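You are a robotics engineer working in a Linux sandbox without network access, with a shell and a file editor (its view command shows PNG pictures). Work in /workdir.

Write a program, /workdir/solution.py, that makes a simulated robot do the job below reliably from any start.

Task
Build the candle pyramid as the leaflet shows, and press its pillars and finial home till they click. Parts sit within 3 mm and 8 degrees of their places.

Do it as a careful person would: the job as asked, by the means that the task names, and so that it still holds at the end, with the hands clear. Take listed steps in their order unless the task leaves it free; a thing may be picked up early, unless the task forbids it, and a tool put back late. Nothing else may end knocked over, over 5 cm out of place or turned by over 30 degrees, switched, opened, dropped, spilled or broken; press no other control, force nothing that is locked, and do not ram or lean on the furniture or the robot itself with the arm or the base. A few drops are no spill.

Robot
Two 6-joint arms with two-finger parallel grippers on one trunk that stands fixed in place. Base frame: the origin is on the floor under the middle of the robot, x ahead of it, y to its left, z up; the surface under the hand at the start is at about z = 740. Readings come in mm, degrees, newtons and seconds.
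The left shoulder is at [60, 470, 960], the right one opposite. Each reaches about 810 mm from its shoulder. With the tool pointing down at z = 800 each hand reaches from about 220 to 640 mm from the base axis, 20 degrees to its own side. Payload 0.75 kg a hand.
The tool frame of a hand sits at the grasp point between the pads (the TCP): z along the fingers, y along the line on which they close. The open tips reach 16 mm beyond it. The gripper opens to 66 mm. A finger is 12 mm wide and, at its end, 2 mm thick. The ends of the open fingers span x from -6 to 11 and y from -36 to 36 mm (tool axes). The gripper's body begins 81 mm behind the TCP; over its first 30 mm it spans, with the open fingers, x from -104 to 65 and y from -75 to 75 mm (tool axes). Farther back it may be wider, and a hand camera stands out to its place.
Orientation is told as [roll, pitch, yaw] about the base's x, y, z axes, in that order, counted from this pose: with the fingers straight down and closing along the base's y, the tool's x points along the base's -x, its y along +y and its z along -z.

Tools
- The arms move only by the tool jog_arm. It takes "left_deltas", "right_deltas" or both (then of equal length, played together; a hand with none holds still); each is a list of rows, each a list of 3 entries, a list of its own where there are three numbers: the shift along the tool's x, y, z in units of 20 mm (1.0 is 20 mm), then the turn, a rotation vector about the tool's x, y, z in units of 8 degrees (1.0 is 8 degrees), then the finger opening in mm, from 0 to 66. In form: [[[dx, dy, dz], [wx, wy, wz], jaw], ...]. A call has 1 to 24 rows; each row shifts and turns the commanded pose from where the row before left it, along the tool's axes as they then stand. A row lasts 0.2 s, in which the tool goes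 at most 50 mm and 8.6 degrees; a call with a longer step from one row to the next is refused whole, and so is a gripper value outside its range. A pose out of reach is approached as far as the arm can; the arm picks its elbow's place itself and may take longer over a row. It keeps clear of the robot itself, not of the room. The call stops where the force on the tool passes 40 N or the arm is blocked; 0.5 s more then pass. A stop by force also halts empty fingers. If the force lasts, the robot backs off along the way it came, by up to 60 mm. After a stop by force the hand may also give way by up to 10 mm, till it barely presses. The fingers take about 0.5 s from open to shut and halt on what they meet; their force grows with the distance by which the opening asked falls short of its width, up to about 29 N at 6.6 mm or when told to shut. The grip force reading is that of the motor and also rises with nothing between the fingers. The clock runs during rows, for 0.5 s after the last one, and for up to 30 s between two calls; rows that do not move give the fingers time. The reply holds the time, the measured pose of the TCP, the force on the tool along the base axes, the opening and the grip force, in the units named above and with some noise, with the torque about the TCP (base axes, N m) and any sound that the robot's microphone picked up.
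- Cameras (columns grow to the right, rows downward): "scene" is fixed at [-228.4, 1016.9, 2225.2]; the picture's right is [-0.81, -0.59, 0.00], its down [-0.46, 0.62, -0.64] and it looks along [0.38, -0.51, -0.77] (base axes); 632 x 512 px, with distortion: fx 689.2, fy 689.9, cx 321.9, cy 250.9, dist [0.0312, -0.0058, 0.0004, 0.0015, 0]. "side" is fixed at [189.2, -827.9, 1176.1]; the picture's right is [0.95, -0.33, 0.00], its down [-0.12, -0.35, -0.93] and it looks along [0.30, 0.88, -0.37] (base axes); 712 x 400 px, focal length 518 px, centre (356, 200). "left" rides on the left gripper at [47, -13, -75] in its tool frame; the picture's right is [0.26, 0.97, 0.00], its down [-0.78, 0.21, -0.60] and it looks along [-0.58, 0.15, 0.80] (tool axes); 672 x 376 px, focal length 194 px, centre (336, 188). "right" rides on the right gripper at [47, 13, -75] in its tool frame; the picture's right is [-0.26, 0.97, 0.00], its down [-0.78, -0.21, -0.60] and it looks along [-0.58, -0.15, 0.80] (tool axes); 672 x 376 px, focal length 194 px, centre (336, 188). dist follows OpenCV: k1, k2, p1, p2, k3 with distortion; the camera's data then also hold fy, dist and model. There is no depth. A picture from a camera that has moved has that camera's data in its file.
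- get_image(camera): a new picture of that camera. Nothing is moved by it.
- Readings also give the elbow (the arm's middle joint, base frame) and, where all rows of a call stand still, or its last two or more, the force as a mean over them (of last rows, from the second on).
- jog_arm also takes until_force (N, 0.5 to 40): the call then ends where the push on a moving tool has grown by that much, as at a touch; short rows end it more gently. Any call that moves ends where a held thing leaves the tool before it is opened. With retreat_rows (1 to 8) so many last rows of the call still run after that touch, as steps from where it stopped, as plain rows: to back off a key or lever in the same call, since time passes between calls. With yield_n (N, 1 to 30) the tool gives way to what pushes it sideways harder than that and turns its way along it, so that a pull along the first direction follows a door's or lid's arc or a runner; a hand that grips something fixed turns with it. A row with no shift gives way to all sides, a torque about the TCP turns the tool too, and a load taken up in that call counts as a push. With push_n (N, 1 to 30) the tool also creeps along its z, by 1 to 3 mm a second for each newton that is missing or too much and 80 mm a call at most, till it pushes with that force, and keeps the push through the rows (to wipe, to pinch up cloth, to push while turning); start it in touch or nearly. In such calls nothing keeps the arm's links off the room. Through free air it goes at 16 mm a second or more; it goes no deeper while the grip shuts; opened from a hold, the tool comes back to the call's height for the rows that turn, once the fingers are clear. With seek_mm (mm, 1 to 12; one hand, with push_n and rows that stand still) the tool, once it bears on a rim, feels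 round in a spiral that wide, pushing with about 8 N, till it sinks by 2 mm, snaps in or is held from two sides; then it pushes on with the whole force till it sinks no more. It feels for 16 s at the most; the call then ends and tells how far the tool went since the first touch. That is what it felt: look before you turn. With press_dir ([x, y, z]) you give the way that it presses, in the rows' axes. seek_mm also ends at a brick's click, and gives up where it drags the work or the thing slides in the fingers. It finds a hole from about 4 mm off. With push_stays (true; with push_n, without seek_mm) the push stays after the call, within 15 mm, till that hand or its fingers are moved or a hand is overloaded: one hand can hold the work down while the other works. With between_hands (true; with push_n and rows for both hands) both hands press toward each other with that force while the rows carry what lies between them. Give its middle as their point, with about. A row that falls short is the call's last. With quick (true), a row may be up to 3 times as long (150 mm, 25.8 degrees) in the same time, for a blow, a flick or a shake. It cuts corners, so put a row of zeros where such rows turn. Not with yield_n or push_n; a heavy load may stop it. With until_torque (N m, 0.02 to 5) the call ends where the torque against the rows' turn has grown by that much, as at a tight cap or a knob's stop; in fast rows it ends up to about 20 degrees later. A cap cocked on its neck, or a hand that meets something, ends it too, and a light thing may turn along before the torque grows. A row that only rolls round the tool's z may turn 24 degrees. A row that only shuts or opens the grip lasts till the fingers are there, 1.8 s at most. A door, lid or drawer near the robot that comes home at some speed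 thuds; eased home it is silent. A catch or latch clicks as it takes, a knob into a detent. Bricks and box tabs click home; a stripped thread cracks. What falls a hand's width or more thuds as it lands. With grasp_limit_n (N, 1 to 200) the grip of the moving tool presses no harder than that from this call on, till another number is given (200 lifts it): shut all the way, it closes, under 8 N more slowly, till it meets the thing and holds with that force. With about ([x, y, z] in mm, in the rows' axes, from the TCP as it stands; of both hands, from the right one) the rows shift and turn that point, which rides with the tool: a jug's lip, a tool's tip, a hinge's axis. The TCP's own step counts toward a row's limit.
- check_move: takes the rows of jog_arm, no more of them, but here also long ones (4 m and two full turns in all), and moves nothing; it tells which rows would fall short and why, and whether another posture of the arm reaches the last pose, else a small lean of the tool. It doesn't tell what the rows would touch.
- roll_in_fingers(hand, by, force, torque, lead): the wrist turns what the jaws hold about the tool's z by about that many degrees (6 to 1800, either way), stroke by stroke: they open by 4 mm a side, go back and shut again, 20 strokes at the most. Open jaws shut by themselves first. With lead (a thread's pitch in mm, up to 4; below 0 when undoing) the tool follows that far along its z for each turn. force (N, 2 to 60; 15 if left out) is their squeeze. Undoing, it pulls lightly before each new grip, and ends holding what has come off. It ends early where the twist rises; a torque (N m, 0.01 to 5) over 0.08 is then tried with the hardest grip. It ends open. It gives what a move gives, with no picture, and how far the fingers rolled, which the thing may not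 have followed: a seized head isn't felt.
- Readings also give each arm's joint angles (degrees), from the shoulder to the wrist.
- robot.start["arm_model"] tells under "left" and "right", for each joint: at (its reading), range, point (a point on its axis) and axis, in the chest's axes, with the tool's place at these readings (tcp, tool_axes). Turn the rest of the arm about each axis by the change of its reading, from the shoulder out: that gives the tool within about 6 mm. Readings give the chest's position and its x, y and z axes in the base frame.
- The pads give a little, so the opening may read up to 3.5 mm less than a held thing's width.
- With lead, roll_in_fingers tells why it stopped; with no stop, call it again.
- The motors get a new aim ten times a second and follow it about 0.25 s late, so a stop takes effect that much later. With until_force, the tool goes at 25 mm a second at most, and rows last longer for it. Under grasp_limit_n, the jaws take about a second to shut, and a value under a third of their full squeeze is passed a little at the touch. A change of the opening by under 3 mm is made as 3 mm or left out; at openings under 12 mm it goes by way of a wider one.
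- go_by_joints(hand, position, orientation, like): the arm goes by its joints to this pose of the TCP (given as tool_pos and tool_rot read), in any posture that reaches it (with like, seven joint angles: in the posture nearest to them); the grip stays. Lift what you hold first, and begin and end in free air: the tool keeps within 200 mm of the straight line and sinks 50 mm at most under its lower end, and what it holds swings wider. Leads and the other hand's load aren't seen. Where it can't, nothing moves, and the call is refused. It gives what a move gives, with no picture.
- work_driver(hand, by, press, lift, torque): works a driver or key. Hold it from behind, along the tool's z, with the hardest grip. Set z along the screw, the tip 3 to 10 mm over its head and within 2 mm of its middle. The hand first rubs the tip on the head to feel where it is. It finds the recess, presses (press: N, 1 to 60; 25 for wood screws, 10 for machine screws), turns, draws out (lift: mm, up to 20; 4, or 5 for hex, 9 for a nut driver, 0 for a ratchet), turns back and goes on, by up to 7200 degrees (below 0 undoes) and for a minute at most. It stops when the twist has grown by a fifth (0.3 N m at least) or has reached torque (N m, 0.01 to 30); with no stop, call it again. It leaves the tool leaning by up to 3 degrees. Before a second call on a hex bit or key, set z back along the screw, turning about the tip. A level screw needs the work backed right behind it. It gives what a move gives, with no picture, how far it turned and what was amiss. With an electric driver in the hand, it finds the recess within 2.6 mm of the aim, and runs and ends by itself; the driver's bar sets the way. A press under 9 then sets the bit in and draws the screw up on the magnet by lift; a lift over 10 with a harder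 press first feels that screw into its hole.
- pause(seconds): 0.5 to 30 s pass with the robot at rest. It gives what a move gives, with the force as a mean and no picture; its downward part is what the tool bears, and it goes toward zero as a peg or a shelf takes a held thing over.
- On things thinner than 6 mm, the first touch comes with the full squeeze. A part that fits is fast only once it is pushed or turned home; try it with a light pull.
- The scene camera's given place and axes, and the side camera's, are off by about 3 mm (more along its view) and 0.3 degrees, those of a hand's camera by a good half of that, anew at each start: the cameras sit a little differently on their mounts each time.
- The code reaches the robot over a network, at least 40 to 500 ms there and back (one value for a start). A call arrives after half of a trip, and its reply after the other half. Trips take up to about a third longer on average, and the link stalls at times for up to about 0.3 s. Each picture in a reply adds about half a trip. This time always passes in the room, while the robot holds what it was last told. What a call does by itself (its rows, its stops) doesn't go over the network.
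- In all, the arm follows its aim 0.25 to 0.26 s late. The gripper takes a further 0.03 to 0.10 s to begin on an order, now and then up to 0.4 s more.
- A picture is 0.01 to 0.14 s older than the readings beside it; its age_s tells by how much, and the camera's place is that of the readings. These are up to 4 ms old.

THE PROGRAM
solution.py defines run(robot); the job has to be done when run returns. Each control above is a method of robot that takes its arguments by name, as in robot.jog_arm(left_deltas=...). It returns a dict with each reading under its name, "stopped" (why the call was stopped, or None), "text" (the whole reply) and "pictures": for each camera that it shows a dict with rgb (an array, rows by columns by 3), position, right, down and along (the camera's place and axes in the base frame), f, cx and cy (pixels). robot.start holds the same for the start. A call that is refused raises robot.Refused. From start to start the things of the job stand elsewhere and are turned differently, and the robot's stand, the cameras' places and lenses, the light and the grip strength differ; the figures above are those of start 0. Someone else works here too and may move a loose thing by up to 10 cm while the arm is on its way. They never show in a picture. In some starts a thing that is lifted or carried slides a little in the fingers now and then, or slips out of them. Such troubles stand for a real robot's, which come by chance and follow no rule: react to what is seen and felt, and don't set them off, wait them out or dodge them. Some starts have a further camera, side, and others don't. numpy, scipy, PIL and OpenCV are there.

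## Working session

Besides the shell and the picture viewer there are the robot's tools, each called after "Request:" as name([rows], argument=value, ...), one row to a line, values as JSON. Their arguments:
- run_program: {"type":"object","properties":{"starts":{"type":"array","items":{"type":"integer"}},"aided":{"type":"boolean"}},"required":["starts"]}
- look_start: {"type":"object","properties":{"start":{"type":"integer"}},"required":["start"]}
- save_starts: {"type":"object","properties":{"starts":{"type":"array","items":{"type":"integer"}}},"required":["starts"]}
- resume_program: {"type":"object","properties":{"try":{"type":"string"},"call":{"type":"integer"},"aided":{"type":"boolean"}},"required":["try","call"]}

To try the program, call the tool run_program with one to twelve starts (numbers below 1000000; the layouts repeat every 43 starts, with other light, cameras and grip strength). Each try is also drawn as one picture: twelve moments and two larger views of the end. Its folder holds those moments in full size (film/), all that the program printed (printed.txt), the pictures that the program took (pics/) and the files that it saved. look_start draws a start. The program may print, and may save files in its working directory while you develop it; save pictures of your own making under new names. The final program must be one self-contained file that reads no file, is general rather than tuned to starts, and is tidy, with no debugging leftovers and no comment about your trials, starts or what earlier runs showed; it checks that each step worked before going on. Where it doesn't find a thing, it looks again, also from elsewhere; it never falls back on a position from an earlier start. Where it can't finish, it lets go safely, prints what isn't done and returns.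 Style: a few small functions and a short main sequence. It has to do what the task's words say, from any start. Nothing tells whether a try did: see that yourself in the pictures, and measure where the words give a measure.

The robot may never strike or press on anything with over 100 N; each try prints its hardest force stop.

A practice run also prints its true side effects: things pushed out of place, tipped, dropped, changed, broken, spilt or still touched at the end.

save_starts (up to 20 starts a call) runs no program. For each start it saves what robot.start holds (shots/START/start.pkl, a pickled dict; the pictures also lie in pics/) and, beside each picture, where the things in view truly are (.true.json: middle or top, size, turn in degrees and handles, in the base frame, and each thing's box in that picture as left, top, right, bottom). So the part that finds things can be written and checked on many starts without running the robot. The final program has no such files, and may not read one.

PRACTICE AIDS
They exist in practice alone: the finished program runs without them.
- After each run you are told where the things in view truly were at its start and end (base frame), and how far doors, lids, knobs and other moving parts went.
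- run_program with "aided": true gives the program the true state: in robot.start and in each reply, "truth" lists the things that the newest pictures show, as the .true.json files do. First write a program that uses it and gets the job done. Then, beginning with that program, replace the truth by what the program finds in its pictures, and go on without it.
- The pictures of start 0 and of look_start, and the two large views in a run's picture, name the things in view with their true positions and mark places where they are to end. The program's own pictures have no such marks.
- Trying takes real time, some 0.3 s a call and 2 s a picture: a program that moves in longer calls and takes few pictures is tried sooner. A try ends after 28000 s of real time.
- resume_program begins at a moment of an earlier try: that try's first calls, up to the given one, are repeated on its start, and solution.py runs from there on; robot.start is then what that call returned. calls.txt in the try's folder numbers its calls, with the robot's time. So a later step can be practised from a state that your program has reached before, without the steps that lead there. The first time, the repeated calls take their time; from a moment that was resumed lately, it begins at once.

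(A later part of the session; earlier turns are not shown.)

```bash
cd /workdir; sed -n 316,326p src/p9_skills.py; cat src/p2_shapes.py src/p3_parts.txt src/p3z_nodes.py; cat devsol.py dev16.py lib.py build.py; cat /tmp/ed.py /tmp/lg
```

```text
def lay_aside(shop, part):
    """Lay a part somewhere that is well clear of the other things."""
    places = resting_places(shop, part)
    if not holder(shop, part):
        pick(shop, plan_aside(shop, part, places), part)
    set_down(shop, part, places)


# ---------------------------------------------------------------- the pyramid
# ---------------------------------------------------------------- shapes

TABLE, BOARD, WOOD, BLADE, WHITE, RED, GREEN, BRASS, HOLE, BLACK = range(10)


def turned(colour, *profile, at=(0, 0)):
    """A convex solid of revolution from (z, radius) pairs."""
    n = 8 * int(np.clip(round(max(r for _, r in profile) ** 0.5 * 0.8), 2, 8))
    a = np.arange(n) * 2 * np.pi / n
    grow = 2 / (1 + math.cos(np.pi / n))
    rings = [np.c_[at[0] + grow * r * np.cos(a), at[1] + grow * r * np.sin(a), 0 * a + z] for z, r in profile]
    return [(colour, np.array(rings))]


def rod(colour, z0, z1, radius, at=(0, 0)):
    return turned(colour, (z0, radius), (z1, radius), at=at)


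def socket(colour, z0, z1, radius, bore, at=(0, 0)):
    return rod(colour, z0, z1, radius, at) + rod(HOLE, z1, z1 + 0.05, bore, at)


def stack(colour, *levels):
    """A convex solid from rectangles (z, x0, x1, y0, y1)."""
    rings = [[(x0, y0, z), (x1, y0, z), (x1, y1, z), (x0, y1, z)] for z, x0, x1, y0, y1 in levels]
    return [(colour, np.array(rings, float))]


def block(colour, x0, x1, y0, y1, z0, z1):
    return stack(colour, (z0, x0, x1, y0, y1), (z1, x0, x1, y0, y1))


def leaf(colour, thickness, *outline):
    """A flat convex solid that is symmetric about x, from (x, half width) pairs."""
    ring = [(x, -w) for x, w in outline] + [(x, w) for x, w in outline[::-1]]
    return [(colour, np.array([[(x, y, z) for x, y in ring] for z in (-thickness / 2, thickness / 2)]))]


def copies(solids, poses):
    return [(colour, apply(T, rings)) for T in poses for colour, rings in solids]


def mirrored(solids):
    return [(colour, rings[:, ::-1] * [1, -1, 1]) for colour, rings in solids]


class Shape:
    """Convex solids with the face planes and edges that are needed to draw them."""

    def __init__(self, solids):
        self.solids = solids
        self.colours = np.array([colour for colour, _ in solids])
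        self.planes, edges = [], []
        for _, rings in solids:
            after = np.roll(rings, -1, 1)
            side = unit(np.cross(after[:-1] - rings[:-1] + after[1:] - rings[1:], rings[1:] - rings[:-1]))
            cap = np.ones_like(rings[:1]) * unit(np.cross(rings[0], after[0]).sum(0))
            faces = np.concatenate([-cap, side, cap])
            normals = np.vstack([-cap[0, 0], cap[0, 0], *side])
            anchors = np.vstack([rings[0, 0], rings[-1, 0], *rings[:-1]])
            self.planes.append((normals, (normals * anchors).sum(1)))
            edges.append(np.stack([rings, after, faces[:-1], faces[1:]], 2).reshape(-1, 4, 3))
            edges.append(np.stack([rings[:-1], rings[1:], side, np.roll(side, 1, 1)], 2).reshape(-1, 4, 3))
        self.edges = np.concatenate(edges)
        self.sharp = (self.edges[:, 2] * self.edges[:, 3]).sum(1) < 0.75
        low = np.array([rings.min((0, 1)) for _, rings in solids])
        high = np.array([rings.max((0, 1)) for _, rings in solids])
        self.corners = np.stack([np.where(pick, high, low) for pick in np.ndindex(2, 2, 2)], 1)
        self.middle = (low.min(0) + high.max(0)) / 2
        self.vertices = np.vstack([rings.reshape(-1, 3) for _, rings in solids])
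        self.radius = np.linalg.norm(self.vertices - self.middle, axis=1).max()
        self.low, self.high = low, high

    def gaps(self, points, limit=15.0):
        """About how far each point lies outside the shape, up to a limit; below zero inside."""
        def within(xyz, low, high):
            inner = (xyz > (low - limit)[:, None]) & (xyz < (high + limit)[:, None])
            return np.flatnonzero(inner[0] & inner[1] & inner[2])
        gap = np.full(len(points), float(limit))
        near = within(points.T, self.low.min(0), self.high.max(0))
        xyz = np.ascontiguousarray(points.T[:, near])
        for low, high, (normals, offsets) in zip(self.low, self.high, self.planes if len(near) else []):
            index = within(xyz, low, high)
            gap[near[index]] = np.minimum(gap[near[index]], (normals @ xyz[:, index] - offsets[:, None]).max(0))
        return gap

    @functools.cache
    def skin(self, spacing):
        """Points on the surface about this far apart, and their colours."""
        points, colours = [], []
        for colour, rings in self.solids:
            rings = np.concatenate([rings[:1].mean(1, keepdims=True) + 0 * rings[:1], rings,
                                    rings[-1:].mean(1, keepdims=True) + 0 * rings[:1]])
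            for a, b in zip(rings, rings[1:]):
                up = np.linspace(0, 1, 2 + int(2 * np.linalg.norm(b - a, axis=1).max() / spacing))[:, None, None]
                ring = a + up * (b - a)
                side = np.roll(ring, -1, 1) - ring
                along = np.linspace(0, 1, 2 + int(2 * np.linalg.norm(side, axis=2).max() / spacing))[:-1]
                points.append((ring + along[:, None, None, None] * side).reshape(-1, 3))
                colours.append(np.full(len(points[-1]), colour))
        points, colours = np.vstack(points), np.concatenate(colours)
        index = np.unique(np.round(points / spacing) @ [1, 1e3, 1e6], return_index=True)[1]
        index = index[self.gaps(points[index], 1) > -0.2]
        return points[index], colours[index]

    def cast(self, origin, rays, k):
        """Distance along each ray to solid k (inf for a miss) and the normal there."""
        normals, offsets = self.planes[k]
        slope = rays @ normals.T + 1e-12
        t = (offsets - normals @ origin) / slope
        entries = np.where(slope < 0, t, -np.inf)
        face = entries.argmax(1)
        enter = entries[np.arange(len(rays)), face]
        hit = (enter < np.where(slope > 0, t, np.inf).min(1)) & (enter > 0)
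        return np.where(hit, enter, np.inf), normals[face]


CUPS = [(x * 50, y * 60) for x in (1, -1) for y in (1, -1)]
PILLAR_SOCKETS = [(x * 66, 0) for x in (1, -1)]
FIGURE_SOCKETS = [turn("z", 60 + 120 * k) @ shift(31) for k in range(3)]
SLOTS = [turn("z", 60 * k) @ shift(17.35) for k in range(6)]
BLADE_PITCH = shift(0, 0, 11) @ turn("x", 39.2)
CANDLE_STANDS = [(0, y) for y in (93, 31, -31, -93)]
PILLAR_STANDS = [(79.8~, 92.9~), (80~, -2.3~)]
SPINDLE_STAND = (79.9~, -96.9~)
FIGURE_STANDS = [(-65~, -41.9~), (-155.1~, -41.8~), (-110.1~, -101.9~)]
VANE_STANDS = [shift(-180.3~ + 48 * k, 147.1~, 15.5~) @ turn("z", -90) for k in range(6)]
FINIAL_STAND = (-30.1~, -60.8~)
DISC = 16.8~
PLATE = 22.1~

SOLIDS = {
    "base": rod(HOLE, 0, 11.3, 97.3) + turned(WOOD, (11.3, 97.7), (DISC, 92.8))
    + socket(BRASS, DISC, 29.7~, 10.7~, 4.2~)
    + copies(socket(WOOD, DISC, 29.6~, 10.7~, 4~), [shift(*at) for at in PILLAR_SOCKETS])
    + copies(rod(BRASS, DISC, DISC + 1, 15.5~) + socket(BRASS, DISC, 30.6~, 9.4~, 7.2~), [shift(*at) for at in CUPS]),
    "turntable": rod(BRASS, 0, 18, 3) + rod(WHITE, 18, PLATE, 44) + socket(WOOD, PLATE, 41.6~, 7.6~, 2.9~)
    + copies(socket(WOOD, PLATE, 30.9~, 7.7~, 3.9~), FIGURE_SOCKETS),
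    "fir": rod(WOOD, 0, 9, 3.5) + rod(WOOD, 9, 18, 5.5) + turned(GREEN, (18.3~, 12~), (32, 5.9~))
    + turned(GREEN, (31.9~, 10~), (44, 3.9~)) + turned(GREEN, (44.2~, 7.5~), (57, 0.5)),
    "toadstool": rod(WOOD, 0, 9, 3.5) + rod(WHITE, 8.7~, 31, 8~)
    + turned(RED, (30.2~, 12.4~), (34, 12.5~), (40, 10.3~), (43, 7.7~), (45, 2)),
    "snowman": rod(WOOD, 0, 9, 3.5) + turned(WHITE, (9.1~, 7.3~), (13, 10.8~), (19, 11.2~), (25, 11.1~), (30, 6))
    + turned(WHITE, (29, 5.5), (32, 7.4~), (37, 8.3~), (42.5, 7.5~)) + rod(BLACK, 42, 44.1~, 8.7~) + rod(BLACK, 43, 52.1~, 5.4~),
    "candle": turned(RED, (0, 6.9), (62.8~, 6.9), (69.6~, 1.5)),
    "pillar": rod(WOOD, 0, 14, 4) + rod(WOOD, 13, 25~, 8) + rod(RED, 17, 20.5, 8.2)
    + turned(WOOD, (24, 6.1~), (45, 7.5~), (82, 5.8~))
    + turned(WOOD, (82, 5.7), (91.6~, 7.5~), (113.9~, 8~)) + rod(RED, 106.3~, 109.8~, 8.2)
    + rod(WOOD, 113, 125.4~, 3.9~),
    "spindle": rod(BRASS, 0, 110, 2.6~) + rod(RED, 108~, 120, 7.2~) + rod(RED, 120.1~, 121.7~, 13.8~)
    + turned(BRASS, (121, 3.7), (135, 3.7), (137, 2)),
    "yoke": block(RED, -60, 60, -8~, 8~, 0.9~, 9.8~)
    + copies(socket(WOOD, 0, 10, 11.9~, 4.2~), [shift(*at) for at in PILLAR_SOCKETS]) + socket(WOOD, 0, 10, 12.1~, 3.1~),
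    "hub": rod(WOOD, 0, 18.1, 27.1) + rod(WOOD, 18, 28.1, 2.9) + copies(block(HOLE, -5, 5, -2.5, 2.5, 18.9, 19), SLOTS),
    "vane": stack(WOOD, (-15.1, -3.8, 3.8, -1.3, 1.3), (-13, -5, 5, -2.5, 2.5), (0, -5, 5, -2.5, 2.5))
    + block(WOOD, -5, 24, -2.55, 2.55, 0, 18.8)
    + copies(leaf(BLADE, 1.6, (20.9, 6.3), (78.9, 20.5), (83.3, 18.5), (88.3, 8.5), (90, 3)), [BLADE_PITCH]),
    "finial": rod(HOLE, -0.05, 0, 3.1) + rod(RED, 0, 7.9, 7.3) + rod(RED, 7, 28, 5.35)
    + turned(RED, (23.7, 5.1), (26.7, 7.8), (35.1, 7.8), (45.5, 0.7)),
    "right board": block(BOARD, -182.5~, 111.3~, -131.1~, 127.1~, -8, 0)
    + copies(socket(BOARD, 0, 11.3~, 12.1~, 8.1~), [shift(*at) for at in CANDLE_STANDS])
    + copies(socket(BOARD, 0, 12.9~, 8.9~, 4.5), [shift(*at) for at in PILLAR_STANDS])
    + copies(socket(BOARD, 0, 7.2~, 9.1~, 4.6~), [shift(*at) for at in FIGURE_STANDS])
    + rod(BOARD, 0, 23~, 8.1~, SPINDLE_STAND) + socket(BOARD, 0, 15~, 9.3~, 4.5, (-125.7~, 69.5~)),
    "left board": block(BOARD, -207.9~, 86.7~, -90.2~, 168.5~, -8, 0) + socket(BOARD, 0, 9.4~, 12.5~, 8.1~, FINIAL_STAND)
    + copies(block(BOARD, -9~, 9~, -6.8~, 6.8~, -15.5, -0.4~), VANE_STANDS),
    "leaflet": copies(block(WHITE, 0, 2, -210~, 210~, 0, 297~), [turn("y", 29~)]),
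    "pyramid": rod(WOOD, 0, 140, 85) + rod(WOOD, 155, 205, 110),
    "palm": block(BLACK, -32, 32, -79, 79, -115, -77) + block(BLACK, 20, 69, -40, 40, -115, -68)
    + stack(BLACK, (-138, -80, -66, -29, 29), (-118, -116, -30, -29, 29), (-92, -105, -96, -29, 29))
    + block(BLACK, -70, 0, -29, 29, -140, -105) + block(BLACK, -42, 42, -48, 48, -245, -111),
    "finger": stack(BLACK, (-37, -19.4~, 19.2~, 4.7~, 27~), (-10, -9.4~, 14.5~, 2~, 15.5~), (15.6~, -0.3~, 9.2~, -0.6~, 1.3~))
    + stack(BLACK, (-75, -23, 24, 8, 24), (-56, -25, 21, 6.3, 24), (-37, -19.6, 19, 5, 24))
    + copies(rod(BLACK, 4, 24.8~, 9~), [shift(19.1~, 0, -48.6~) @ turn("x", -90)]),
}
# ---------------------------------------------------------------- estimated poses

class Node:
    """A pose that is kept relative to a parent node (None: the base frame)."""

    def __init__(self, local, parent=None):
        self.local, self.parent, self.slot = local, parent, None

    @property
    def T(self):
        return self.parent.T @ self.local if self.parent else self.local

    def lineage(self):
        return [self] + (self.parent.lineage() if self.parent else [])

    def spread(self):
        """The step in base axes that each of the node's six unknowns causes."""
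        return np.kron(np.eye(2), self.T[:3, :3])

    def correct(self, step):
        self.local = self.local @ nudged(np.eye(4), step)


class Body(Node):
    """A thing with a shape."""

    def __init__(self, kind, local, parent=None):
        super().__init__(local, parent)
        self.kind, self.shape = kind, SHAPES[kind]
        self.seat, self.clicked = None, False

    @property
    def middle(self):
        return apply(self.T, self.shape.middle)


def lever(offset):
    """Turns a step about one point into the same step about a point at this offset."""
    M = np.eye(6)
    M[:3, 3:] = np.radians(np.cross(offset, np.eye(3)))
    return M


class Belief:
    """The joint uncertainty of all estimated poses: the covariance of a Kalman filter."""

    def __init__(self):
        self.nodes, self.P = [], np.zeros((0, 0))

    def reset(self, node, sigma, frame=None):
        """Forget what is known of a node's pose on its parent, but for these spreads."""
        if node not in self.nodes:
            node.slot = slice(len(self.P), len(self.P) + 6)
            self.nodes.append(node)
            self.P = np.pad(self.P, (0, 6))
        self.P[node.slot] = self.P[:, node.slot] = 0
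        self.loosen(node, sigma, frame)
        return node

    def loosen(self, node, sigma, frame=None):
        """Add uncertainty (mm and degrees) along and about the axes of a frame, by default the node's own."""
        A = np.eye(6)
        if frame is not None:
            relative = inverse(node.T) @ frame
            A = lever(-relative[:3, 3]) @ np.kron(np.eye(2), relative[:3, :3])
        self.P[node.slot, node.slot] += A * np.square(sigma) @ A.T

    def attach(self, body, parent, T, sigma, frame=None):
        body.parent, body.local = parent, inverse(parent.T) @ T if parent else T
        return self.reset(body, sigma, frame)

    def fade(self, node, kept, sigma):
        """Let a node's pose drift back toward its parent's, keeping this share of the difference."""
        node.local = nudged(np.eye(4), kept * step_between(np.eye(4), node.local))
        self.P[node.slot] *= kept
        self.P[:, node.slot] *= kept
        self.loosen(node, np.multiply(sigma, math.sqrt(1 - kept ** 2)))

    def sensitivity(self, node, point):
        """The node's step about a point per unit of each unknown."""
        G = np.zeros((6, len(self.P)))
        for link in node.lineage():
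            if link.slot:
                G[:, link.slot] = lever(point - link.T[:3, 3]) @ link.spread()
        return G

    def correct(self, step):
        for node in self.nodes:
            node.correct(step[node.slot])

    def save(self):
        return self.P.copy(), [vars(node).copy() for node in self.nodes]

    def restore(self, saved):
        self.P = saved[0].copy()
        for node, fields in zip(self.nodes, saved[1]):
            vars(node).update(fields)


import sys; sys.path.insert(0,'/workdir')
import lib
from lib import *
from rec import Rec
import traceback,time
_press=lib.press_home
def press(shop,part):
    part.presses=getattr(part,'presses',0)+1
    try: _press(shop,part)
    finally:
        if part.presses>=3: part.clicked=True
lib.G['press_home']=press
_build=lib.build
def build(shop):
    while (r:=_build(shop)) and r.split()[0] in ('fir','toadstool','snowman','candle','vane') and r.split()[0] not in DEV['skip']:
        log('GIVING UP',r);DEV['skip'].append(r.split()[0]);lib.clear_hands(shop)
        for b in list(shop.missing): shop.missing.remove(b);shop.things.remove(b)
    return r
lib.G['build']=build
_step=lib.dev_step
def step(shop,name):
    _step(shop,name)
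    if time.time()-DEV['R'].t0>DEV['limit']: raise TimeoutError
lib.G['dev_step']=step
def run(robot):
    R=DEV['R']=Rec(robot);start=int(os.getcwd().split('start')[-1])
    DEV['skip']=[];DEV['limit']=125*60
    try: lib.run(R)
    except Exception: R.pr(traceback.format_exc())
    print('ok',R.t)
import sys; sys.path.insert(0,'/workdir')
import lib
from lib import *
from rec import Rec
import traceback,time
_step=lib.dev_step
def step(shop,name):
    _step(shop,name)
    if time.time()-DEV['R'].t0>DEV['limit']: raise TimeoutError
lib.G['dev_step']=step
def near(shop,body,d):
    for v in shop.look_at(body.middle,d):
        log('NEAR',body.kind,v.scores.get(body),shop.track(v,body))
def bench(shop):
    hub=shop.one('hub');shop.one('base').seat=0
    V=[v for v in shop.all('vane') if v.parent]
    near(shop,V[0],120);near(shop,shop.one('finial'),105)
    xy=np.mgrid[320:560:10,-100:420:10].reshape(2,-1).T
    P=np.vstack([apply(b.T,b.shape.skin(8)[0]) for b in shop.bodies if b is not hub]);room=cKDTree(P[P[:,2]>BOARD_Z+1,:2]).query(xy)[0]
    F=[floor_heights(shop.bodies,xy+w) for w in 30*(np.array(list(np.ndindex(3,3)))-1)]
    room[(np.ptp(F,axis=0)>0)|~shop.on_table(xy,45)]=0
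    k=(np.minimum(room,115)-np.linalg.norm(xy-(400,150),axis=1)/15).argmax();log('HUB TO',xy[k],room[k])
    try: set_down(shop,hub,[shift(*xy[k],F[4][k])])
    except Trouble as t: log('TROUBLE hub',t);recover(shop,t.suspect)
    def nxt(shop):
        f=shop.one('finial');done=sum(v.seat is not None for v in shop.all('vane'))
        lying=sum(v.seat is None and v.T[2,2]<.97 for v in shop.all('vane'))
        if (done<2 or lying and done<3) and not DEV.get('novane'): return f'vane {done+1}',fit_part,[v for v in shop.all('vane') if v.seat is None]
        if f.seat is None:
            if f.T[2,2]>.9 and not DEV.get('seen') and not holder(shop,f): DEV['seen']=1;near(shop,f,110)
            return 'finial 1',fit_part,[f]
        if not f.clicked: return 'click',press_home,f
    lib.G['next_step']=nxt;lib.G['TRIES']=5
    if (r:=lib.build(shop)) and r.startswith('vane'):
        log('GIVING UP',r);DEV['novane']=1;lib.clear_hands(shop)
        for b in list(shop.missing): shop.missing.remove(b);shop.things.remove(b)
        lib.build(shop)
_jog=Arm.jog
def jog(a,aims):
    if a.held and a.held.kind=='base' and len(aims)>6 and DEV.get('film'):
        try: _jog(a,aims[:5]);a.picture();_jog(a,aims[5:6]);a.picture();_jog(a,aims[6:])
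        finally:
            for c in (a.side,'scene','side'):
                with contextlib.suppress(Exception): a.robot.get_image(camera=c)
    else: _jog(a,aims)
Arm.jog=jog
def run(robot):
    R=DEV['R']=Rec(robot);start=int(os.getcwd().split('start')[-1])
    DEV['skip']=[];DEV['limit']=27*60;DEV['across']=(0,)
    try:
        shop=Workshop(R);find_things(shop)
        if start in (259,295,272,271):
            DEV['film']=start in (259,295)
            if start in (272,271): DEV['skip']=['fir','toadstool','snowman']+['candle']*(start==272)
            lib.build(shop)
        else: bench(shop)
    except Exception: R.pr(traceback.format_exc())
    print('ok',R.t)
import re,copy,collections,contextlib,math,numpy as np,cv2,json,os,itertools,functools,glob
from scipy.spatial.transform import Rotation
from scipy.spatial import cKDTree
cv2.setNumThreads(1)
G=globals()
def src(n): return open(os.environ.get('SRC','/workdir/src')+'/'+n).read()
def _ex(n): exec(compile(src(n).replace('~','') if n.endswith('txt') else src(n),'/workdir/src/'+n,'exec'),G)
for n in ('p1_geo.py','p2_shapes.py','p3_parts.txt'): _ex(n)
SOLIDS['other finger']=mirrored(SOLIDS['finger'])
SHAPES={k:Shape(v) for k,v in SOLIDS.items()}
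PIXEL_OFFSET=0.5
RGB=np.array([(150,172,150),(85,45,25),(205,175,105),(205,195,150),(200,195,188),(160,30,25),(25,80,35),(170,120,30),(45,30,15),(22,22,20)],float)
LIGHTNESS=np.log(RGB.mean(1))
COLOURS=json.load(open('/workdir/colours.json'))
for n in sorted(os.listdir(os.environ.get('SRC','/workdir/src'))):
    if n>'p3z' and n.endswith('.py'): _ex(n)
COLOUR_FIT=colour_table()
DEV=dict(R=None,quiet=False)
def log(*a):
    R=DEV['R']
    if R: R.pr(*a)
    elif not DEV['quiet']: print(*a)
def dev_look(shop,arm,view,doubted):
    R=DEV['R']
    if R:
        R.note(what='look',side=arm.side,T=view.T.copy(),gain=arm.gain,bodies=[(b.kind,b.T.copy(),view.scores.get(b),b is arm.held) for b in shop.bodies+arm.fingers],q=arm.q.copy(),tool=arm.tool.T.copy())
        d=[(b.kind,int(view.scores[b][0]),round(float(view.scores[b][1]),2)) for b in doubted if 'finger' not in b.kind]
        if d: R.pr('   doubted',*d)
np.set_printoptions(precision=2,suppress=True,linewidth=200,legacy='1.25')
import pickle
def dev_follow(arm,error,heading,free):
    R=DEV['R']
    if R:
        R.note(what='go',side=arm.side,error=error,q=arm.q.copy(),aim=arm.aim.copy(),heading=heading,trim=arm.trim.copy(),free=free,held=arm.held and arm.held.kind)
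        if free and (arm.astray or abs(error).max()>1.5): R.pr('  astray',error)
def dev_step(shop,name):
    R=DEV['R'];log('STEP',name)
    if R:
        for a in shop.arms:a.robot=None
        pickle.dump(shop,open(f'ck{R.n}.pkl','wb'))
        for a in shop.arms:a.robot=R
"""joins src/ into one self-contained file"""
import os,re,json,sys,numpy as np
def src(n): return open('/workdir/src/'+n).read()
HEAD='''"""Builds the candle pyramid.

The two hand cameras compare what they see with solid models of the parts. One Kalman filter holds the poses of
all things and the errors of both arms, so every picture improves both. Grips and paths are planned on the
same models, and each step is checked by sight, by the fingers' opening, by how far a part sinks and by its click.
"""
import collections
import contextlib
import copy
import functools
import itertools
import math
import re

import cv2
import numpy as np
from scipy.spatial import cKDTree
from scipy.spatial.transform import Rotation

'''
def build(dev=False):
    names='TABLE, BOARD, WOOD, BLADE, WHITE, RED, GREEN, BRASS, HOLE, BLACK'.split(', ')
    C=json.load(open('/workdir/colours.json'))
    def num(x,d): return ('%.*f'%(d,x)).rstrip('0').rstrip('.').replace('-0','0') if abs(x)<0.5*10**-d else ('%.*f'%(d,x)).rstrip('0').rstrip('.')
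    def tup(v,d): return '('+', '.join(num(x,d) or '0' for x in v)+')'
    col='# Colour class, mean of colour_features and root of its inverse covariance.\nCOLOURS = [\n'+''.join('    (%s, %s, (%s)),\n'%(names[c],tup(m,3),', '.join(tup(r,2) for r in root)) for c,m,root in C)+']\n'
    RGB=np.array([(150,172,150),(85,45,25),(205,175,105),(205,195,150),(200,195,188),(160,30,25),(25,80,35),(170,120,30),(45,30,15),(22,22,20)],float)
    col+='LIGHTNESS = np.array([%s])\nPIXEL_OFFSET = 0.5\n'%', '.join('%.2f'%x for x in np.log(RGB.mean(1)))
    parts=[src('p1_geo.py'),src('p2_shapes.py'),src('p3_parts.txt').replace('~','').rstrip()+'\nSOLIDS["other finger"] = mirrored(SOLIDS["finger"])\nSHAPES = {kind: Shape(solids) for kind, solids in SOLIDS.items()}\n',src('p3z_nodes.py')]
    v=src('p4_view.py').replace('\n\n\ndef colour_features','\n'+col+'\n\ndef colour_features',1).replace('def table_gain','COLOUR_FIT = colour_table()\n\n\ndef table_gain',1)
    parts+=[v]+[src(n) for n in sorted(os.listdir('/workdir/src')) if n>'p5' and n.endswith('.py')]
    text=HEAD+'\n\n\n'.join(p.strip('\n') for p in parts)+'\n'
    if not dev: text=''.join(l for l in text.splitlines(True) if not l.rstrip().endswith('#dev'))
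    text=re.sub(r'\n{4,}','\n\n\n',text)
    return text
if __name__=='__main__':
    open(sys.argv[1],'w').write(build())
def sub(p,*pairs):
    p='/workdir/src/'+p;s=open(p).read()
    for a,b in pairs:
        assert s.count(a)==1,(p,a,s.count(a))
        s=s.replace(a,b)
    open(p,'w').write(s)
def between(p,a,b,new):
    p='/workdir/src/'+p;s=open(p).read();i=s.index(a);j=s.index(b,i) if b else len(s)
    open(p,'w').write(s[:i]+new+s[j:])
#!/bin/bash
# lg run start from to [extra filter]
awk -v a=$3 -v b=$4 '{n=substr($1,2)+0; if(n>=a&&n<=b) print}' /workdir/runs/$1_start$2/out.txt | grep -v "None stops so far: [0-9]*$${5:+\\|$5}" | sed 's/^\[\([0-9]*\) [0-9]* [0-9]*\]/\1/;s/  */ /g;s/\[ /[/g;s/ \]/]/g;s/\(0\.[0-9][0-9]\)[0-9]*/\1/g' | cut -c1-${W:-170}
```

```bash
cd /workdir; cat src/p4_view.py src/p6_fit.py
```

```text
# ---------------------------------------------------------------- pictures

SAMPLE_GAP = 2.5
LIT_TABLE = np.array([175, 185, 162])
SEARCH = np.arange(-8.0, 8.1, 0.5)


def colour_features(rgb):
    r, g, b = np.moveaxis(np.log(rgb + 10.0), -1, 0)
    return np.stack([(r + g + b) / 3, r - g, b - g], -1)


def colour_table():
    """For 64 levels of red, green and blue: how well each colour class explains them (0 to 1)."""
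    features = colour_features(np.moveaxis(np.mgrid[2:256:4, 2:256:4, 2:256:4], 0, -1).reshape(-1, 3))
    fit = np.zeros((len(features), BLACK + 1), np.float32)
    for colour, mean, root in COLOURS:
        z = (features - mean) @ np.array(root)
        fit[:, colour] += abs(np.linalg.det(root)) * (1 + (z * z).sum(1) / 6) ** -4.5
    return (fit / (fit.max(1, keepdims=True) + 0.01)) ** 0.7


def table_gain(pictures):
    """The colour gain that gives the lit table, which fills most of the work area, its usual colour."""
    spots, samples = np.mgrid[280:680:6, -600:600:6, TABLE_Z:TABLE_Z + 1].reshape(3, -1).T, []
    for view in map(View, pictures):
        uv = view.project(spots)
        u, v = uv[view.inside(uv) & (np.linalg.norm(spots - view.T[:3, 3], axis=1) < 450)].astype(int).T
        samples.append(view.rgb[v, u])
    rgb = np.vstack(samples)
    rgb = rgb[colour_features(rgb)[:, 0] > 4.5]
    chroma = colour_features(rgb)[:, 1:]
    table = rgb[np.linalg.norm(chroma - np.median(chroma, 0), axis=1) < 0.08]
    low, high = np.percentile(table.sum(1), (50, 85))
    return LIT_TABLE / np.median(table[(table.sum(1) >= low) & (table.sum(1) <= high)], 0)


def camera_pose(picture):
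    axes = np.array([picture[k] for k in ("right", "down", "along")]).T
    return pose(picture["position"], Rotation.from_matrix(axes).as_matrix())


class View:
    """One picture of a hand camera, and the camera's pose."""

    def __init__(self, picture, gain=1.0):
        self.rgb = picture["rgb"].astype(np.float32) * np.float32(gain)
        self.f, self.centre = picture["f"], np.array([picture["cx"], picture["cy"]]) - PIXEL_OFFSET
        self.size = np.array(self.rgb.shape[1::-1])
        self.T = camera_pose(picture)
        level = np.minimum(cv2.GaussianBlur(self.rgb, (0, 0), 0.6), 255).astype(np.int32) // 4
        self.code = (level[..., 0] * 64 + level[..., 1]) * 64 + level[..., 2]

    def pixels(self, points):
        """Pixels of points in the camera's frame."""
        return self.centre + self.f * points[..., :2] / np.maximum(points[..., 2:], 1.0)

    def project(self, points):
        return self.pixels(apply(inverse(self.T), points))

    def rays(self, uv):
        return np.c_[(uv - self.centre) / self.f, np.ones(len(uv))] @ self.T[:3, :3].T

    def inside(self, uv, margin=2):
        return ((uv > margin) & (uv < self.size - 1 - margin)).all(-1)

    def agreement(self, uv, colour):
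        """How well the pixels at uv show these colours (0 to 1)."""
        u, v = (np.clip(uv[..., k] + 0.5, 0, self.size[k] - 1).astype(int) for k in (0, 1))
        return COLOUR_FIT[self.code[v, u], colour]

    def cast(self, uv, bodies):
        """What the model shows at these pixels: depth, body index (-1: none), colour and normal."""
        rays = self.rays(uv)
        depth = np.where(rays[:, 2] < -0.01, (TABLE_Z - 0.3 - self.T[2, 3]) / np.minimum(rays[:, 2], -0.01), 1e5)
        owner, colour, normal = np.full(len(uv), -1), np.full(len(uv), TABLE), np.tile(UP, (len(uv), 1))
        for i, body in enumerate(bodies):
            corners = apply(inverse(self.T) @ body.T, body.shape.corners)
            box = self.pixels(corners)
            low, high = box.min(1), box.max(1)
            behind = corners[..., 2].min(1) < 1
            low[behind], high[behind] = -1e9, 1e9
            near = np.flatnonzero(((uv > low.min(0)) & (uv < high.max(0))).all(1))
            if not len(near):
                continue
            origin, local = apply(inverse(body.T), self.T[:3, 3]), rays[near] @ body.T[:3, :3]
            u, v = uv[near].T
            within = (u > low[:, :1]) & (u < high[:, :1]) & (v > low[:, 1:]) & (v < high[:, 1:])
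            for k in np.flatnonzero(within.any(1)):
                t, n = body.shape.cast(origin, local[within[k]], k)
                index = near[within[k]]
                closer = t < depth[index]
                index = index[closer]
                depth[index], owner[index], colour[index] = t[closer], i, body.shape.colours[k]
                normal[index] = n[closer] @ body.T[:3, :3].T
        return depth, owner, colour, normal

    def paint(self, bodies):
        """A quick picture of the colours that the model expects."""
        canvas = np.full(self.code.shape, TABLE, np.uint8)
        solids = [(colour, apply(body.T, rings.reshape(-1, 3))) for body in bodies for colour, rings in body.shape.solids]
        for colour, points in sorted(solids, key=lambda solid: solid[1][:, 2].max()):
            points = apply(inverse(self.T), points)
            if points[:, 2].max() > 5:
                hull = cv2.convexHull(np.clip(self.pixels(points) * 4, -1e5, 1e5).astype(np.int32))
                cv2.fillConvexPoly(canvas, hull, int(colour), shift=2)
        return canvas

    def outline(self, body):
        """Evenly spaced points on a body's silhouette and creases, with their directions (camera frame)."""
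        T = inverse(self.T) @ body.T
        a, b, first, second = np.moveaxis(body.shape.edges, 1, 0)
        eye = inverse(T)[:3, 3] - a
        front = np.c_[(eye * first).sum(1), (eye * second).sum(1)] > 0
        index = np.flatnonzero((front[:, 0] != front[:, 1]) | (front[:, 0] & body.shape.sharp))
        a, b = apply(T, a[index]), apply(T, b[index])
        pieces = np.ceil(np.linalg.norm(b - a, axis=1) / 10 + 1e-9).astype(int)
        edge = np.repeat(np.arange(len(index)), pieces)
        start = (np.arange(len(edge)) - (np.cumsum(pieces) - pieces)[edge]) / pieces[edge]
        p, q = (a[edge] + (b - a)[edge] * s[:, None] for s in (start, start + 1 / pieces[edge]))
        seen = (np.minimum(p[:, 2], q[:, 2]) > 15) & (self.inside(self.pixels(p)) | self.inside(self.pixels(q)))
        ends = np.r_[0, np.cumsum(np.linalg.norm(self.pixels(q) - self.pixels(p), axis=1) * seen)]
        at = np.arange(SAMPLE_GAP / 2, ends[-1], SAMPLE_GAP)
        piece = np.searchsorted(ends, at) - 1
        edge = edge[piece]
        along = start[piece] + (at - ends[piece]) / np.diff(ends)[piece] / pieces[edge]
        return a[edge] + (b - a)[edge] * along[:, None], unit(b - a)[edge], np.c_[index[edge], along]


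class Edges:
    """The edges of some bodies that the model expects to be visible in a view."""

    def __init__(self, view, bodies, wanted):
        outlines = [view.outline(bodies[i]) for i in wanted]
        self.body = np.repeat(wanted, [len(o[0]) for o in outlines])
        points, tangents, self.source = (np.concatenate(column) for column in zip(*outlines))
        self.uv, self.depth, self.points = view.pixels(points), points[:, 2], apply(view.T, points)
        self.across = unit((view.pixels(points + 0.1 * tangents) - self.uv)[:, ::-1] * [1, -1])
        self.keep(view.inside(self.uv, 4) & (view.cast(self.uv, bodies)[0] > self.depth - 0.4))
        sides = np.concatenate([self.uv - 0.9 * self.across, self.uv + 0.9 * self.across])
        _, owner, colour, normal = (x.reshape(2, len(self.uv), *x.shape[1:]) for x in view.cast(sides, bodies))
        self.colour, self.owner, self.lit = colour.T, owner.T, normal[1, :, 2] - normal[0, :, 2]
        crease = ((normal[0] * normal[1]).sum(1) < 0.6) & (colour[0] != BLACK)
        self.keep(((colour[0] != colour[1]) | crease) & (self.owner == self.body[:, None]).any(1))
        finger = np.array([body.kind.endswith("finger") for body in bodies] + [False])
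        self.keep(finger[self.body] | ~finger[self.owner].any(1))

    def keep(self, mask):
        self.__dict__ = {name: value[mask] for name, value in vars(self).items()}

    def evidence(self, view, scale=1.0):
        """For each edge and each offset across it: how much the picture looks like this edge there."""
        scale = np.reshape(scale, (-1, 1))
        across = (scale * self.across)[:, None]
        uv = (self.uv[:, None] + SEARCH[:, None] * across).astype(np.float32)
        along = (0.8 * across[..., ::-1] * [1, -1]).astype(np.float32)
        line = sum(cv2.remap(view.rgb, uv + k * along, None, cv2.INTER_CUBIC, borderMode=cv2.BORDER_REPLICATE)
                   for k in (-1, 0, 1)) / 3
        change = line[:, 3:] + line[:, 2:-1] - line[:, 1:-2] - line[:, :-3]
        slope = np.linalg.norm(change, axis=2) / 3
        left, peak, right = slope[:, :-2], slope[:, 1:-1], slope[:, 2:]
        is_peak = (peak >= left) & (peak > right)
        offset = SEARCH[2:-3] + 0.25 + 0.25 * (left - right) / np.minimum(left - 2 * peak + right, -1e-6) * is_peak
        contrast = peak / (line[:, 2:-3].mean(2) + 50)
        strength = is_peak * contrast ** 2 / (contrast ** 2 + 0.1 ** 2)
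        for side, sign in enumerate((-1, 1)):
            beside = self.uv[:, None] + (offset + 1.4 * sign)[..., None] * across
            colour = self.colour[:, side, None]
            strength *= 0.06 + np.maximum(view.agreement(beside, colour), 0.5 * (colour == HOLE))
        same = self.colour[:, 0] == self.colour[:, 1]
        brighter = np.where(same, np.tanh(3 * self.lit), np.tanh(4 * np.diff(LIGHTNESS[self.colour])[:, 0]))
        agrees = brighter[:, None] * change[:, 1:-1].sum(2) / (3 ** 1.5 * peak + 1e-6)
        return offset * scale, strength * np.clip(0.8 + agrees, 0.05, 1) * np.where(same, 0.6, 1)[:, None]

    def pull(self, view):
        """Pixels by which each edge moves across itself per mm that its point moves in the base frame."""
        tilt = -(self.across * (self.uv - view.centre)).sum(1) / view.f
        return view.f / self.depth[:, None] * np.c_[self.across, tilt] @ view.T[:3, :3].T

    def jacobian(self, view, centre):
        """Pixels per mm and degree of a step of the edges' body about this centre."""
        pull = self.pull(view)
        return np.c_[pull, np.cross(self.points - centre, pull) * np.pi / 180]


def soft_match(offset, strength, expected, sigma):
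    """The likeliest miss of each edge from its expected offset, and the trust in it."""
    miss = offset - expected[:, None]
    weight = strength * np.exp(-0.5 * (miss / np.reshape(sigma, (-1, 1))) ** 2)
    total = weight.sum(1)
    return (weight * miss).sum(1) / (total + 1e-9), total / (total + 0.15)


# ---------------------------------------------------------------- fitting the model to pictures

def shape_errors(body, points, eye, camera):
    """The covariance of the error in a body's step that comes from its shape being a little unlike the model's.

    Distance and tilt toward the camera suffer most, and further looks at a held part would only repeat that error.
    """
    ray, radius = points.mean(0) - eye, body.shape.radius
    distance, along = np.linalg.norm(ray), np.outer(unit(ray), unit(ray))
    error, doubt = 0.08 + 0.0006 * distance + 0.001 * radius, 0.7 if body.parent is camera.parent else 0.2
    C = np.zeros((6, 6))
    C[:3, :3] = error ** 2 * np.eye(3) + (doubt * distance / radius) ** 2 * along
    C[3:, 3:] = np.degrees(1 / radius) ** 2 * (error ** 2 * np.eye(3) + (3 * doubt) ** 2 * (np.eye(3) - along))
    M = lever(body.middle - points.mean(0))
    return M @ C @ M.T


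def normal_equations(J, miss, trust, sigma, errors):
    """Information on a body's step from its edges, capped by what its shape's errors allow."""
    weight = trust / np.maximum(sigma, 0.9) ** 2
    H, g = (J.T * weight) @ J, (J.T * weight) @ miss
    cap = np.linalg.inv(np.eye(6) + H @ errors)
    return cap @ H, cap @ g


def usable_edges(view, bodies, wanted):
    """The wanted bodies' edges; of the fingers only the ends, whose shape is known well."""
    edges = Edges(view, bodies, [bodies.index(body) for body in wanted])
    for body in wanted:
        if body.kind.endswith("finger"):
            edges.keep((edges.body != bodies.index(body)) | (apply(inverse(body.T), edges.points)[:, 2] > -22))
    return edges


def refine(belief, view, camera, bodies, wanted):
    """Correct all estimated poses till the wanted bodies' edges match the view."""
    total, H = np.zeros(len(belief.P)), 0 * belief.P
    for shrink in (1.0, 0.45, 0.2, 0.09, 0.04):
        view.T = camera.T
        edges = usable_edges(view, bodies, wanted)
        sigma, groups = np.zeros(len(edges.uv)), []
        for i in np.unique(edges.body):
            body, rows = bodies[i], edges.body == i
            G = belief.sensitivity(body, body.middle) - belief.sensitivity(camera, body.middle)
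            J = edges.jacobian(view, body.middle)[rows]
            sigma[rows] = np.clip(1.3 * shrink * np.sqrt((J @ (G @ belief.P @ G.T) * J).sum(1).mean()), 0.8, 16)
            groups.append((rows, G, J, shape_errors(body, edges.points[rows], view.T[:3, 3], camera)))
        if not groups:
            return
        offset, strength = edges.evidence(view, np.maximum(sigma / 3, 1))
        step = np.zeros(len(total))
        for narrow in (1.0, 0.8, 0.65, 0.5):
            H, g = 0 * belief.P, 0 * total
            for rows, G, J, errors in groups:
                width = np.maximum(narrow * sigma[rows], 0.7)
                miss, trust = soft_match(offset[rows], strength[rows], J @ (G @ step), width)
                A, b = normal_equations(J, miss, trust, width, errors)
                H, g = H + G.T @ A @ G, g + G.T @ b
            step += np.linalg.solve(np.eye(len(g)) + belief.P @ H, belief.P @ g - total - step)
        belief.correct(step)
        total += step
        if sigma.max() < 1.2 and shrink < 1:
            break
    P = np.linalg.solve(np.eye(len(H)) + belief.P @ H, belief.P)
    belief.P, view.T = (P + P.T) / 2, camera.T


def matches(view, bodies, wanted, sigma=0.8):
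    """For each wanted body: how many edge points should be visible, and the share that the view bears out."""
    edges = usable_edges(view, bodies, wanted)
    if not len(edges.uv):
        return {body: (0, 0.0) for body in wanted}
    trust = soft_match(*edges.evidence(view), np.zeros(len(edges.uv)), sigma)[1]
    rows = {body: edges.body == bodies.index(body) for body in wanted}
    return {body: (own.sum(), trust[own].sum() / max(own.sum(), 1)) for body, own in rows.items()}


def fit_alone(body, views, others, sigmas=(3.0, 1.6, 0.9)):
    """Fit one body to several views whose poses are taken as true; returns the share of edges borne out."""
    prior = np.diag(1 / np.array([3, 3, 1.5, 5, 5, 7]) ** 2)
    for sigma in sigmas:
        edges = [(Edges(view, [body] + others + view.hand, [0]), view) for view in views]
        parts = [(*e.evidence(view), e.jacobian(view, body.middle)) for e, view in edges if len(e.uv)]
        if not parts:
            return 0.0
        offset, strength, J = (np.concatenate(column) for column in zip(*parts))
        step = np.zeros(6)
        for width in np.geomspace(sigma, max(sigma / 2, 0.7), 5):
            miss, trust = soft_match(offset, strength, J @ step, width)
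            step += np.linalg.solve((J.T * trust) @ J + prior, (J.T * trust) @ miss - prior @ step)
        body.local = nudged(body.local @ shift(*body.shape.middle), step) @ shift(*-body.shape.middle)
    return trust.sum() / (len(trust) + 10)


# ---------------------------------------------------------------- searching the table

SUPPORTS = {"left board": 8.0, "right board": 8.0, "base": DISC}
CELL, LEVEL = 4.0, 7.0
SEARCH_AREA = (200, 740, -660, 640)
RESTS = {
    "base": [UP], "left board": [UP], "right board": [UP], "leaflet": [UP],
    "turntable": [UP, (0.38, 0, 0.92)], "hub": [UP, (0.25, 0, 0.97)], "yoke": [UP],
    "fir": [UP, (1, 0, -0.14)], "toadstool": [UP, (1, 0, 0.21)], "snowman": [UP, (1, 0, -0.1)],
    "finial": [UP, (1, 0, 0)], "candle": [UP, (1, 0, 0)], "pillar": [(1, 0, 0)], "spindle": [(1, 0, 0.09)],
    "vane": [(0.16, 0.99, 0), (0, 0.83, -0.55), (0.16, -0.99, 0.02), (0, -0.9, 0.4), (-0.12, -0.68, 0.72)],
}
PERIODS = {"base": 180, "turntable": 120, "hub": 60}
TWINS = {"vane": shift(0, 0, 21) @ turn("x", 180), "finial": shift(0, 0, 44) @ turn("x", 180),
         "candle": shift(0, 0, 67) @ turn("x", 180), "pillar": shift(0, 0, 127) @ turn("x", 180)}
GOOD_FIT = 0.45
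SQUARED = ("left board", "right board", "leaflet")


def floor_heights(bodies, xy):
    """The height of the table, a board or the base's disc at these places."""
    heights = np.full(len(xy), TABLE_Z)
    for body in bodies:
        if body.kind in SUPPORTS:
            T, (normals, offsets) = body.T, body.shape.planes[0]
            over = ((xy - T[:2, 3]) @ T[:2, :2] @ normals[2:, :2].T < offsets[2:]).all(1)
            heights[over] = TABLE_Z + SUPPORTS[body.kind]
    return heights


def resting_poses(kind, step=10):
    """The poses in which a thing may rest on the plane z = 0, with its middle over the origin."""
    shape, poses = SHAPES[kind], []
    for up in RESTS[kind]:
        T = pose(np.zeros(3), Rotation.align_vectors([UP], [up])[0].as_matrix())
        T = shift(*-apply(T, shape.middle)[:2], -apply(T, shape.vertices)[:, 2].min()) @ T
        upright = np.array_equal(up, UP)
        yaws = range(-15, 16, 3) if kind in SQUARED else [0] if upright and kind != "yoke" else range(0, 360, step)
        poses += [turn("z", yaw) @ T for yaw in yaws]
    return poses


class Sweep:
    """For a grid of points over the table: how clearly the views show each colour there, unexplained."""

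    def __init__(self, views, bodies, area=SEARCH_AREA, levels=9):
        self.xy = np.moveaxis(np.mgrid[area[0]:area[1]:CELL, area[2]:area[3]:CELL], 0, -1)
        self.size = self.xy.shape[:2]
        self.allowed = np.ones(self.size, bool)
        self.floor = floor_heights(bodies, self.xy.reshape(-1, 2))
        ground = np.c_[self.xy.reshape(-1, 2), self.floor].astype(np.float32)
        self.news, weights = np.zeros((levels, len(ground), BLACK + 1), np.float32), np.full((levels, len(ground)), 0.3)
        for view in views:
            fit, painted = COLOUR_FIT[view.code.ravel()], view.paint(bodies).reshape(-1, 1)
            expected = np.maximum(np.take_along_axis(fit, painted, 1), (painted == WOOD) * fit[:, BLADE:BLADE + 1])
            news, free = fit - expected, (view.paint(view.hand).ravel() == TABLE) & (painted[:, 0] <= WOOD)
            news[:, TABLE] = expected[:, 0]
            for level in range(levels):
                points = apply(inverse(view.T), ground + UP * LEVEL * (level + 0.5))
                uv = view.pixels(points)
                seen = np.flatnonzero(view.inside(uv) & (points[:, 2] > 20))
                pixel = np.round(uv[seen]).astype(int) @ [1, view.size[0]]
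                weight = free[pixel] * np.minimum(300 ** 2 / (points[seen] ** 2).sum(1), 1.5)
                self.news[level, seen] += news[pixel] * weight[:, None].astype(np.float32)
                weights[level, seen] += weight
        self.news /= weights[..., None]

    def erase(self, body):
        """Take the evidence around a body as explained."""
        cells = np.round((apply(body.T, body.shape.skin(CELL)[0])[:, :2] - self.xy[0, 0]) / CELL).astype(int)
        taken = np.zeros(self.size, np.uint8)
        taken[tuple(np.clip(cells, 0, np.array(self.size) - 1).T)] = 1
        self.news[:, cv2.dilate(taken, np.ones((3, 3))).ravel() > 0, TABLE + 1:] = 0

    def locate(self, kind, views, others):
        """The thing of this kind that the views bear out, or None. Each round tries the next likeliest spots."""
        shape, tried = SHAPES[kind], []
        for count in (4, 8, 6, 6, 6, 6, 6):
            guesses = [T for T in self.guesses(kind, count) if not any(alike(kind, T, other) for other in tried)]
            tried += guesses
            body, score = best_fit(kind, guesses, views, others)
            if score > 0.3 and kind in TWINS:
                body, score = better_twin(body, score, views, others)
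            if score > (0.3 if kind in SUPPORTS else GOOD_FIT):
                self.erase(body)
                return body
            for T in tried if count > 4 else ():
                self.allowed &= np.linalg.norm(self.xy - apply(T, shape.middle)[:2], axis=-1) > 12 + shape.radius / 4
        return None

    def table_outline(self):
        """The convex outline of the area in which the views show the table and the known bodies."""
        known = cv2.blur(self.news[0, :, TABLE].reshape(self.size), (5, 5)) > 0.55
        _, labels, stats, _ = cv2.connectedComponentsWithStats(known.astype(np.uint8))
        return cv2.convexHull(self.xy[labels == 1 + stats[1:, cv2.CC_STAT_AREA].argmax()].astype(np.float32))[:, 0]

    def guesses(self, kind, count):
        """The best few resting poses of a thing, with its middle over an allowed cell."""
        shape = SHAPES[kind]
        points, colours = shape.skin(shape.radius / 9)
        used, colours = np.unique(colours, return_inverse=True)
        news = self.news[..., used].reshape(len(self.news), *self.size, -1)
        width = int(min(np.median(np.ptp(shape.vertices, axis=0)), 60) / CELL) | 1
        around = np.array([cv2.blur(np.maximum(level, 0), (2 * width + 1,) * 2) for level in news])
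        news = news - 0.6 * around.reshape(news.shape)
        news[:, [0, -1]] = news[:, :, [0, -1]] = 0
        news = news.reshape(len(news), -1, len(used))
        window = (int(shape.radius / CELL) | 1,) * 2
        main = cv2.blur(news[..., np.bincount(colours).argmax()].max(0).reshape(self.size), window) * self.allowed
        cells = np.argsort((0.6 * cv2.dilate(main, np.ones(window)) - main - 10 * self.allowed).ravel())[:1500]
        found = []
        for T in resting_poses(kind):
            at = apply(T, points)
            pick = np.flatnonzero(at[:, 2] < LEVEL * len(news))
            pick = pick[::len(pick) // 90 + 1]
            spots = np.stack(np.divmod(cells, self.size[1]), -1)[:, None] + np.round(at[pick, :2] / CELL).astype(int)
            index = np.clip(spots, 0, np.array(self.size) - 1) @ [self.size[1], 1]
            score = news[(at[pick, 2] / LEVEL).astype(int), index, colours[pick]].mean(1)
            found += [(score[k], cells[k], T) for k in np.argsort(-score)[:count * 4]]
        best = []
        for _, cell, T in sorted(found, key=lambda guess: -guess[0])[:300]:
            T = shift(*self.xy.reshape(-1, 2)[cell], self.floor[cell]) @ T
            if len(best) < count and not any(alike(kind, T, other) for other in best):
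                best.append(T)
        return best


def depth_inside(outline, xy):
    """How far points lie inside a convex outline."""
    inward = unit(np.roll(outline, -1, 0) - outline)[:, ::-1] * [-1, 1]
    return (xy @ inward.T - (inward * outline).sum(1)).min(-1)


def alike(kind, A, B):
    """Whether two poses of a thing are so close that a fit would bring them together."""
    shape = SHAPES[kind]
    apart = np.linalg.norm(apply(A, shape.middle) - apply(B, shape.middle))
    axes = (0, 2) if kind == "vane" else (2,)
    return apart < 8 + shape.radius / 4 and all(angle_between(A[:3, k], B[:3, k]) < 28 for k in axes)


def best_views(views, point, count):
    """The views that show a point best."""
    def worth(view):
        around = view.project(point + 12 * np.vstack([np.eye(3), -np.eye(3)]))
        free = view.inside(around, 4) & (view.cast(around, view.hand)[1] < 0)
        return free.mean() / np.linalg.norm(point - view.T[:3, 3]) * (apply(inverse(view.T), point)[2] > 0)
    ranked = sorted(((worth(view), k) for k, view in enumerate(views)), reverse=True)
    return [views[k] for value, k in ranked[:count] if value > 0.3 * ranked[0][0]]


def colour_share(body, views, others, rival=None):
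    """The share of a body's visible surface (outside a rival) that has its colour, which no other body accounts for."""
    points = apply(body.T, body.shape.skin(body.shape.radius / (25 if rival else 10))[0])
    if rival:
        points = points[rival.shape.gaps(apply(inverse(rival.T), points)) > 2.5]
    total, count = 0.0, 5
    for view in views:
        uv = view.project(points)
        uv = uv[view.inside(uv)]
        _, owner, colour, _ = view.cast(uv, [body] + others + view.hand)
        uv, colour = uv[owner == 0], colour[owner == 0]
        total += (view.agreement(uv, colour) - 0.7 * view.agreement(uv, view.cast(uv, others)[2])).sum()
        count += len(uv)
    return total / count


def best_yaw(body, views):
    """The turn about its own axis at which a body's cups, sockets or slots show best."""
    points, colours = body.shape.skin(2.5)
    detail = colours != np.bincount(colours).argmax()

    def shown(yaw):
        at = apply(body.T @ turn("z", yaw), points[detail])
        return sum(view.agreement(view.project(at), colours[detail]).sum() for view in views)
    return max(range(-PERIODS[body.kind] // 2, PERIODS[body.kind] // 2, 3), key=shown)


def best_fit(kind, guesses, views, others):
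    """Fit each guessed pose to the views; returns the best body and its score."""
    best = (None, -1.0)
    for T in guesses:
        body = Body(kind, T)
        chosen = best_views(views, body.middle, 4)
        score = fit_alone(body, chosen, others)
        if kind in PERIODS:
            body.local = body.local @ turn("z", best_yaw(body, chosen))
            score = fit_alone(body, chosen, others)
        score = math.sqrt(score * max(colour_share(body, chosen, others), 0))
        if kind not in SQUARED and apply(body.T, body.shape.vertices)[:, 2].min() < TABLE_Z - 8:
            score = 0.0
        best = max(best, (body, score), key=lambda fit: fit[1])
    return best


def better_twin(body, score, views, others, margin=0.0):
    """A fitted body and its score, or the same the other way round where the views favour that."""
    twin, twin_score = best_fit(body.kind, [body.T @ TWINS[body.kind]], views, others)
    chosen = best_views(views, body.middle, 4)
    gain = twin_score - score + colour_share(twin, chosen, others, body) - colour_share(body, chosen, others, twin)
    log("  twin", body.kind, round(score, 2), round(twin_score, 2), round(gain, 2))  #dev
    return (twin, twin_score) if gain > margin else (body, score)
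```

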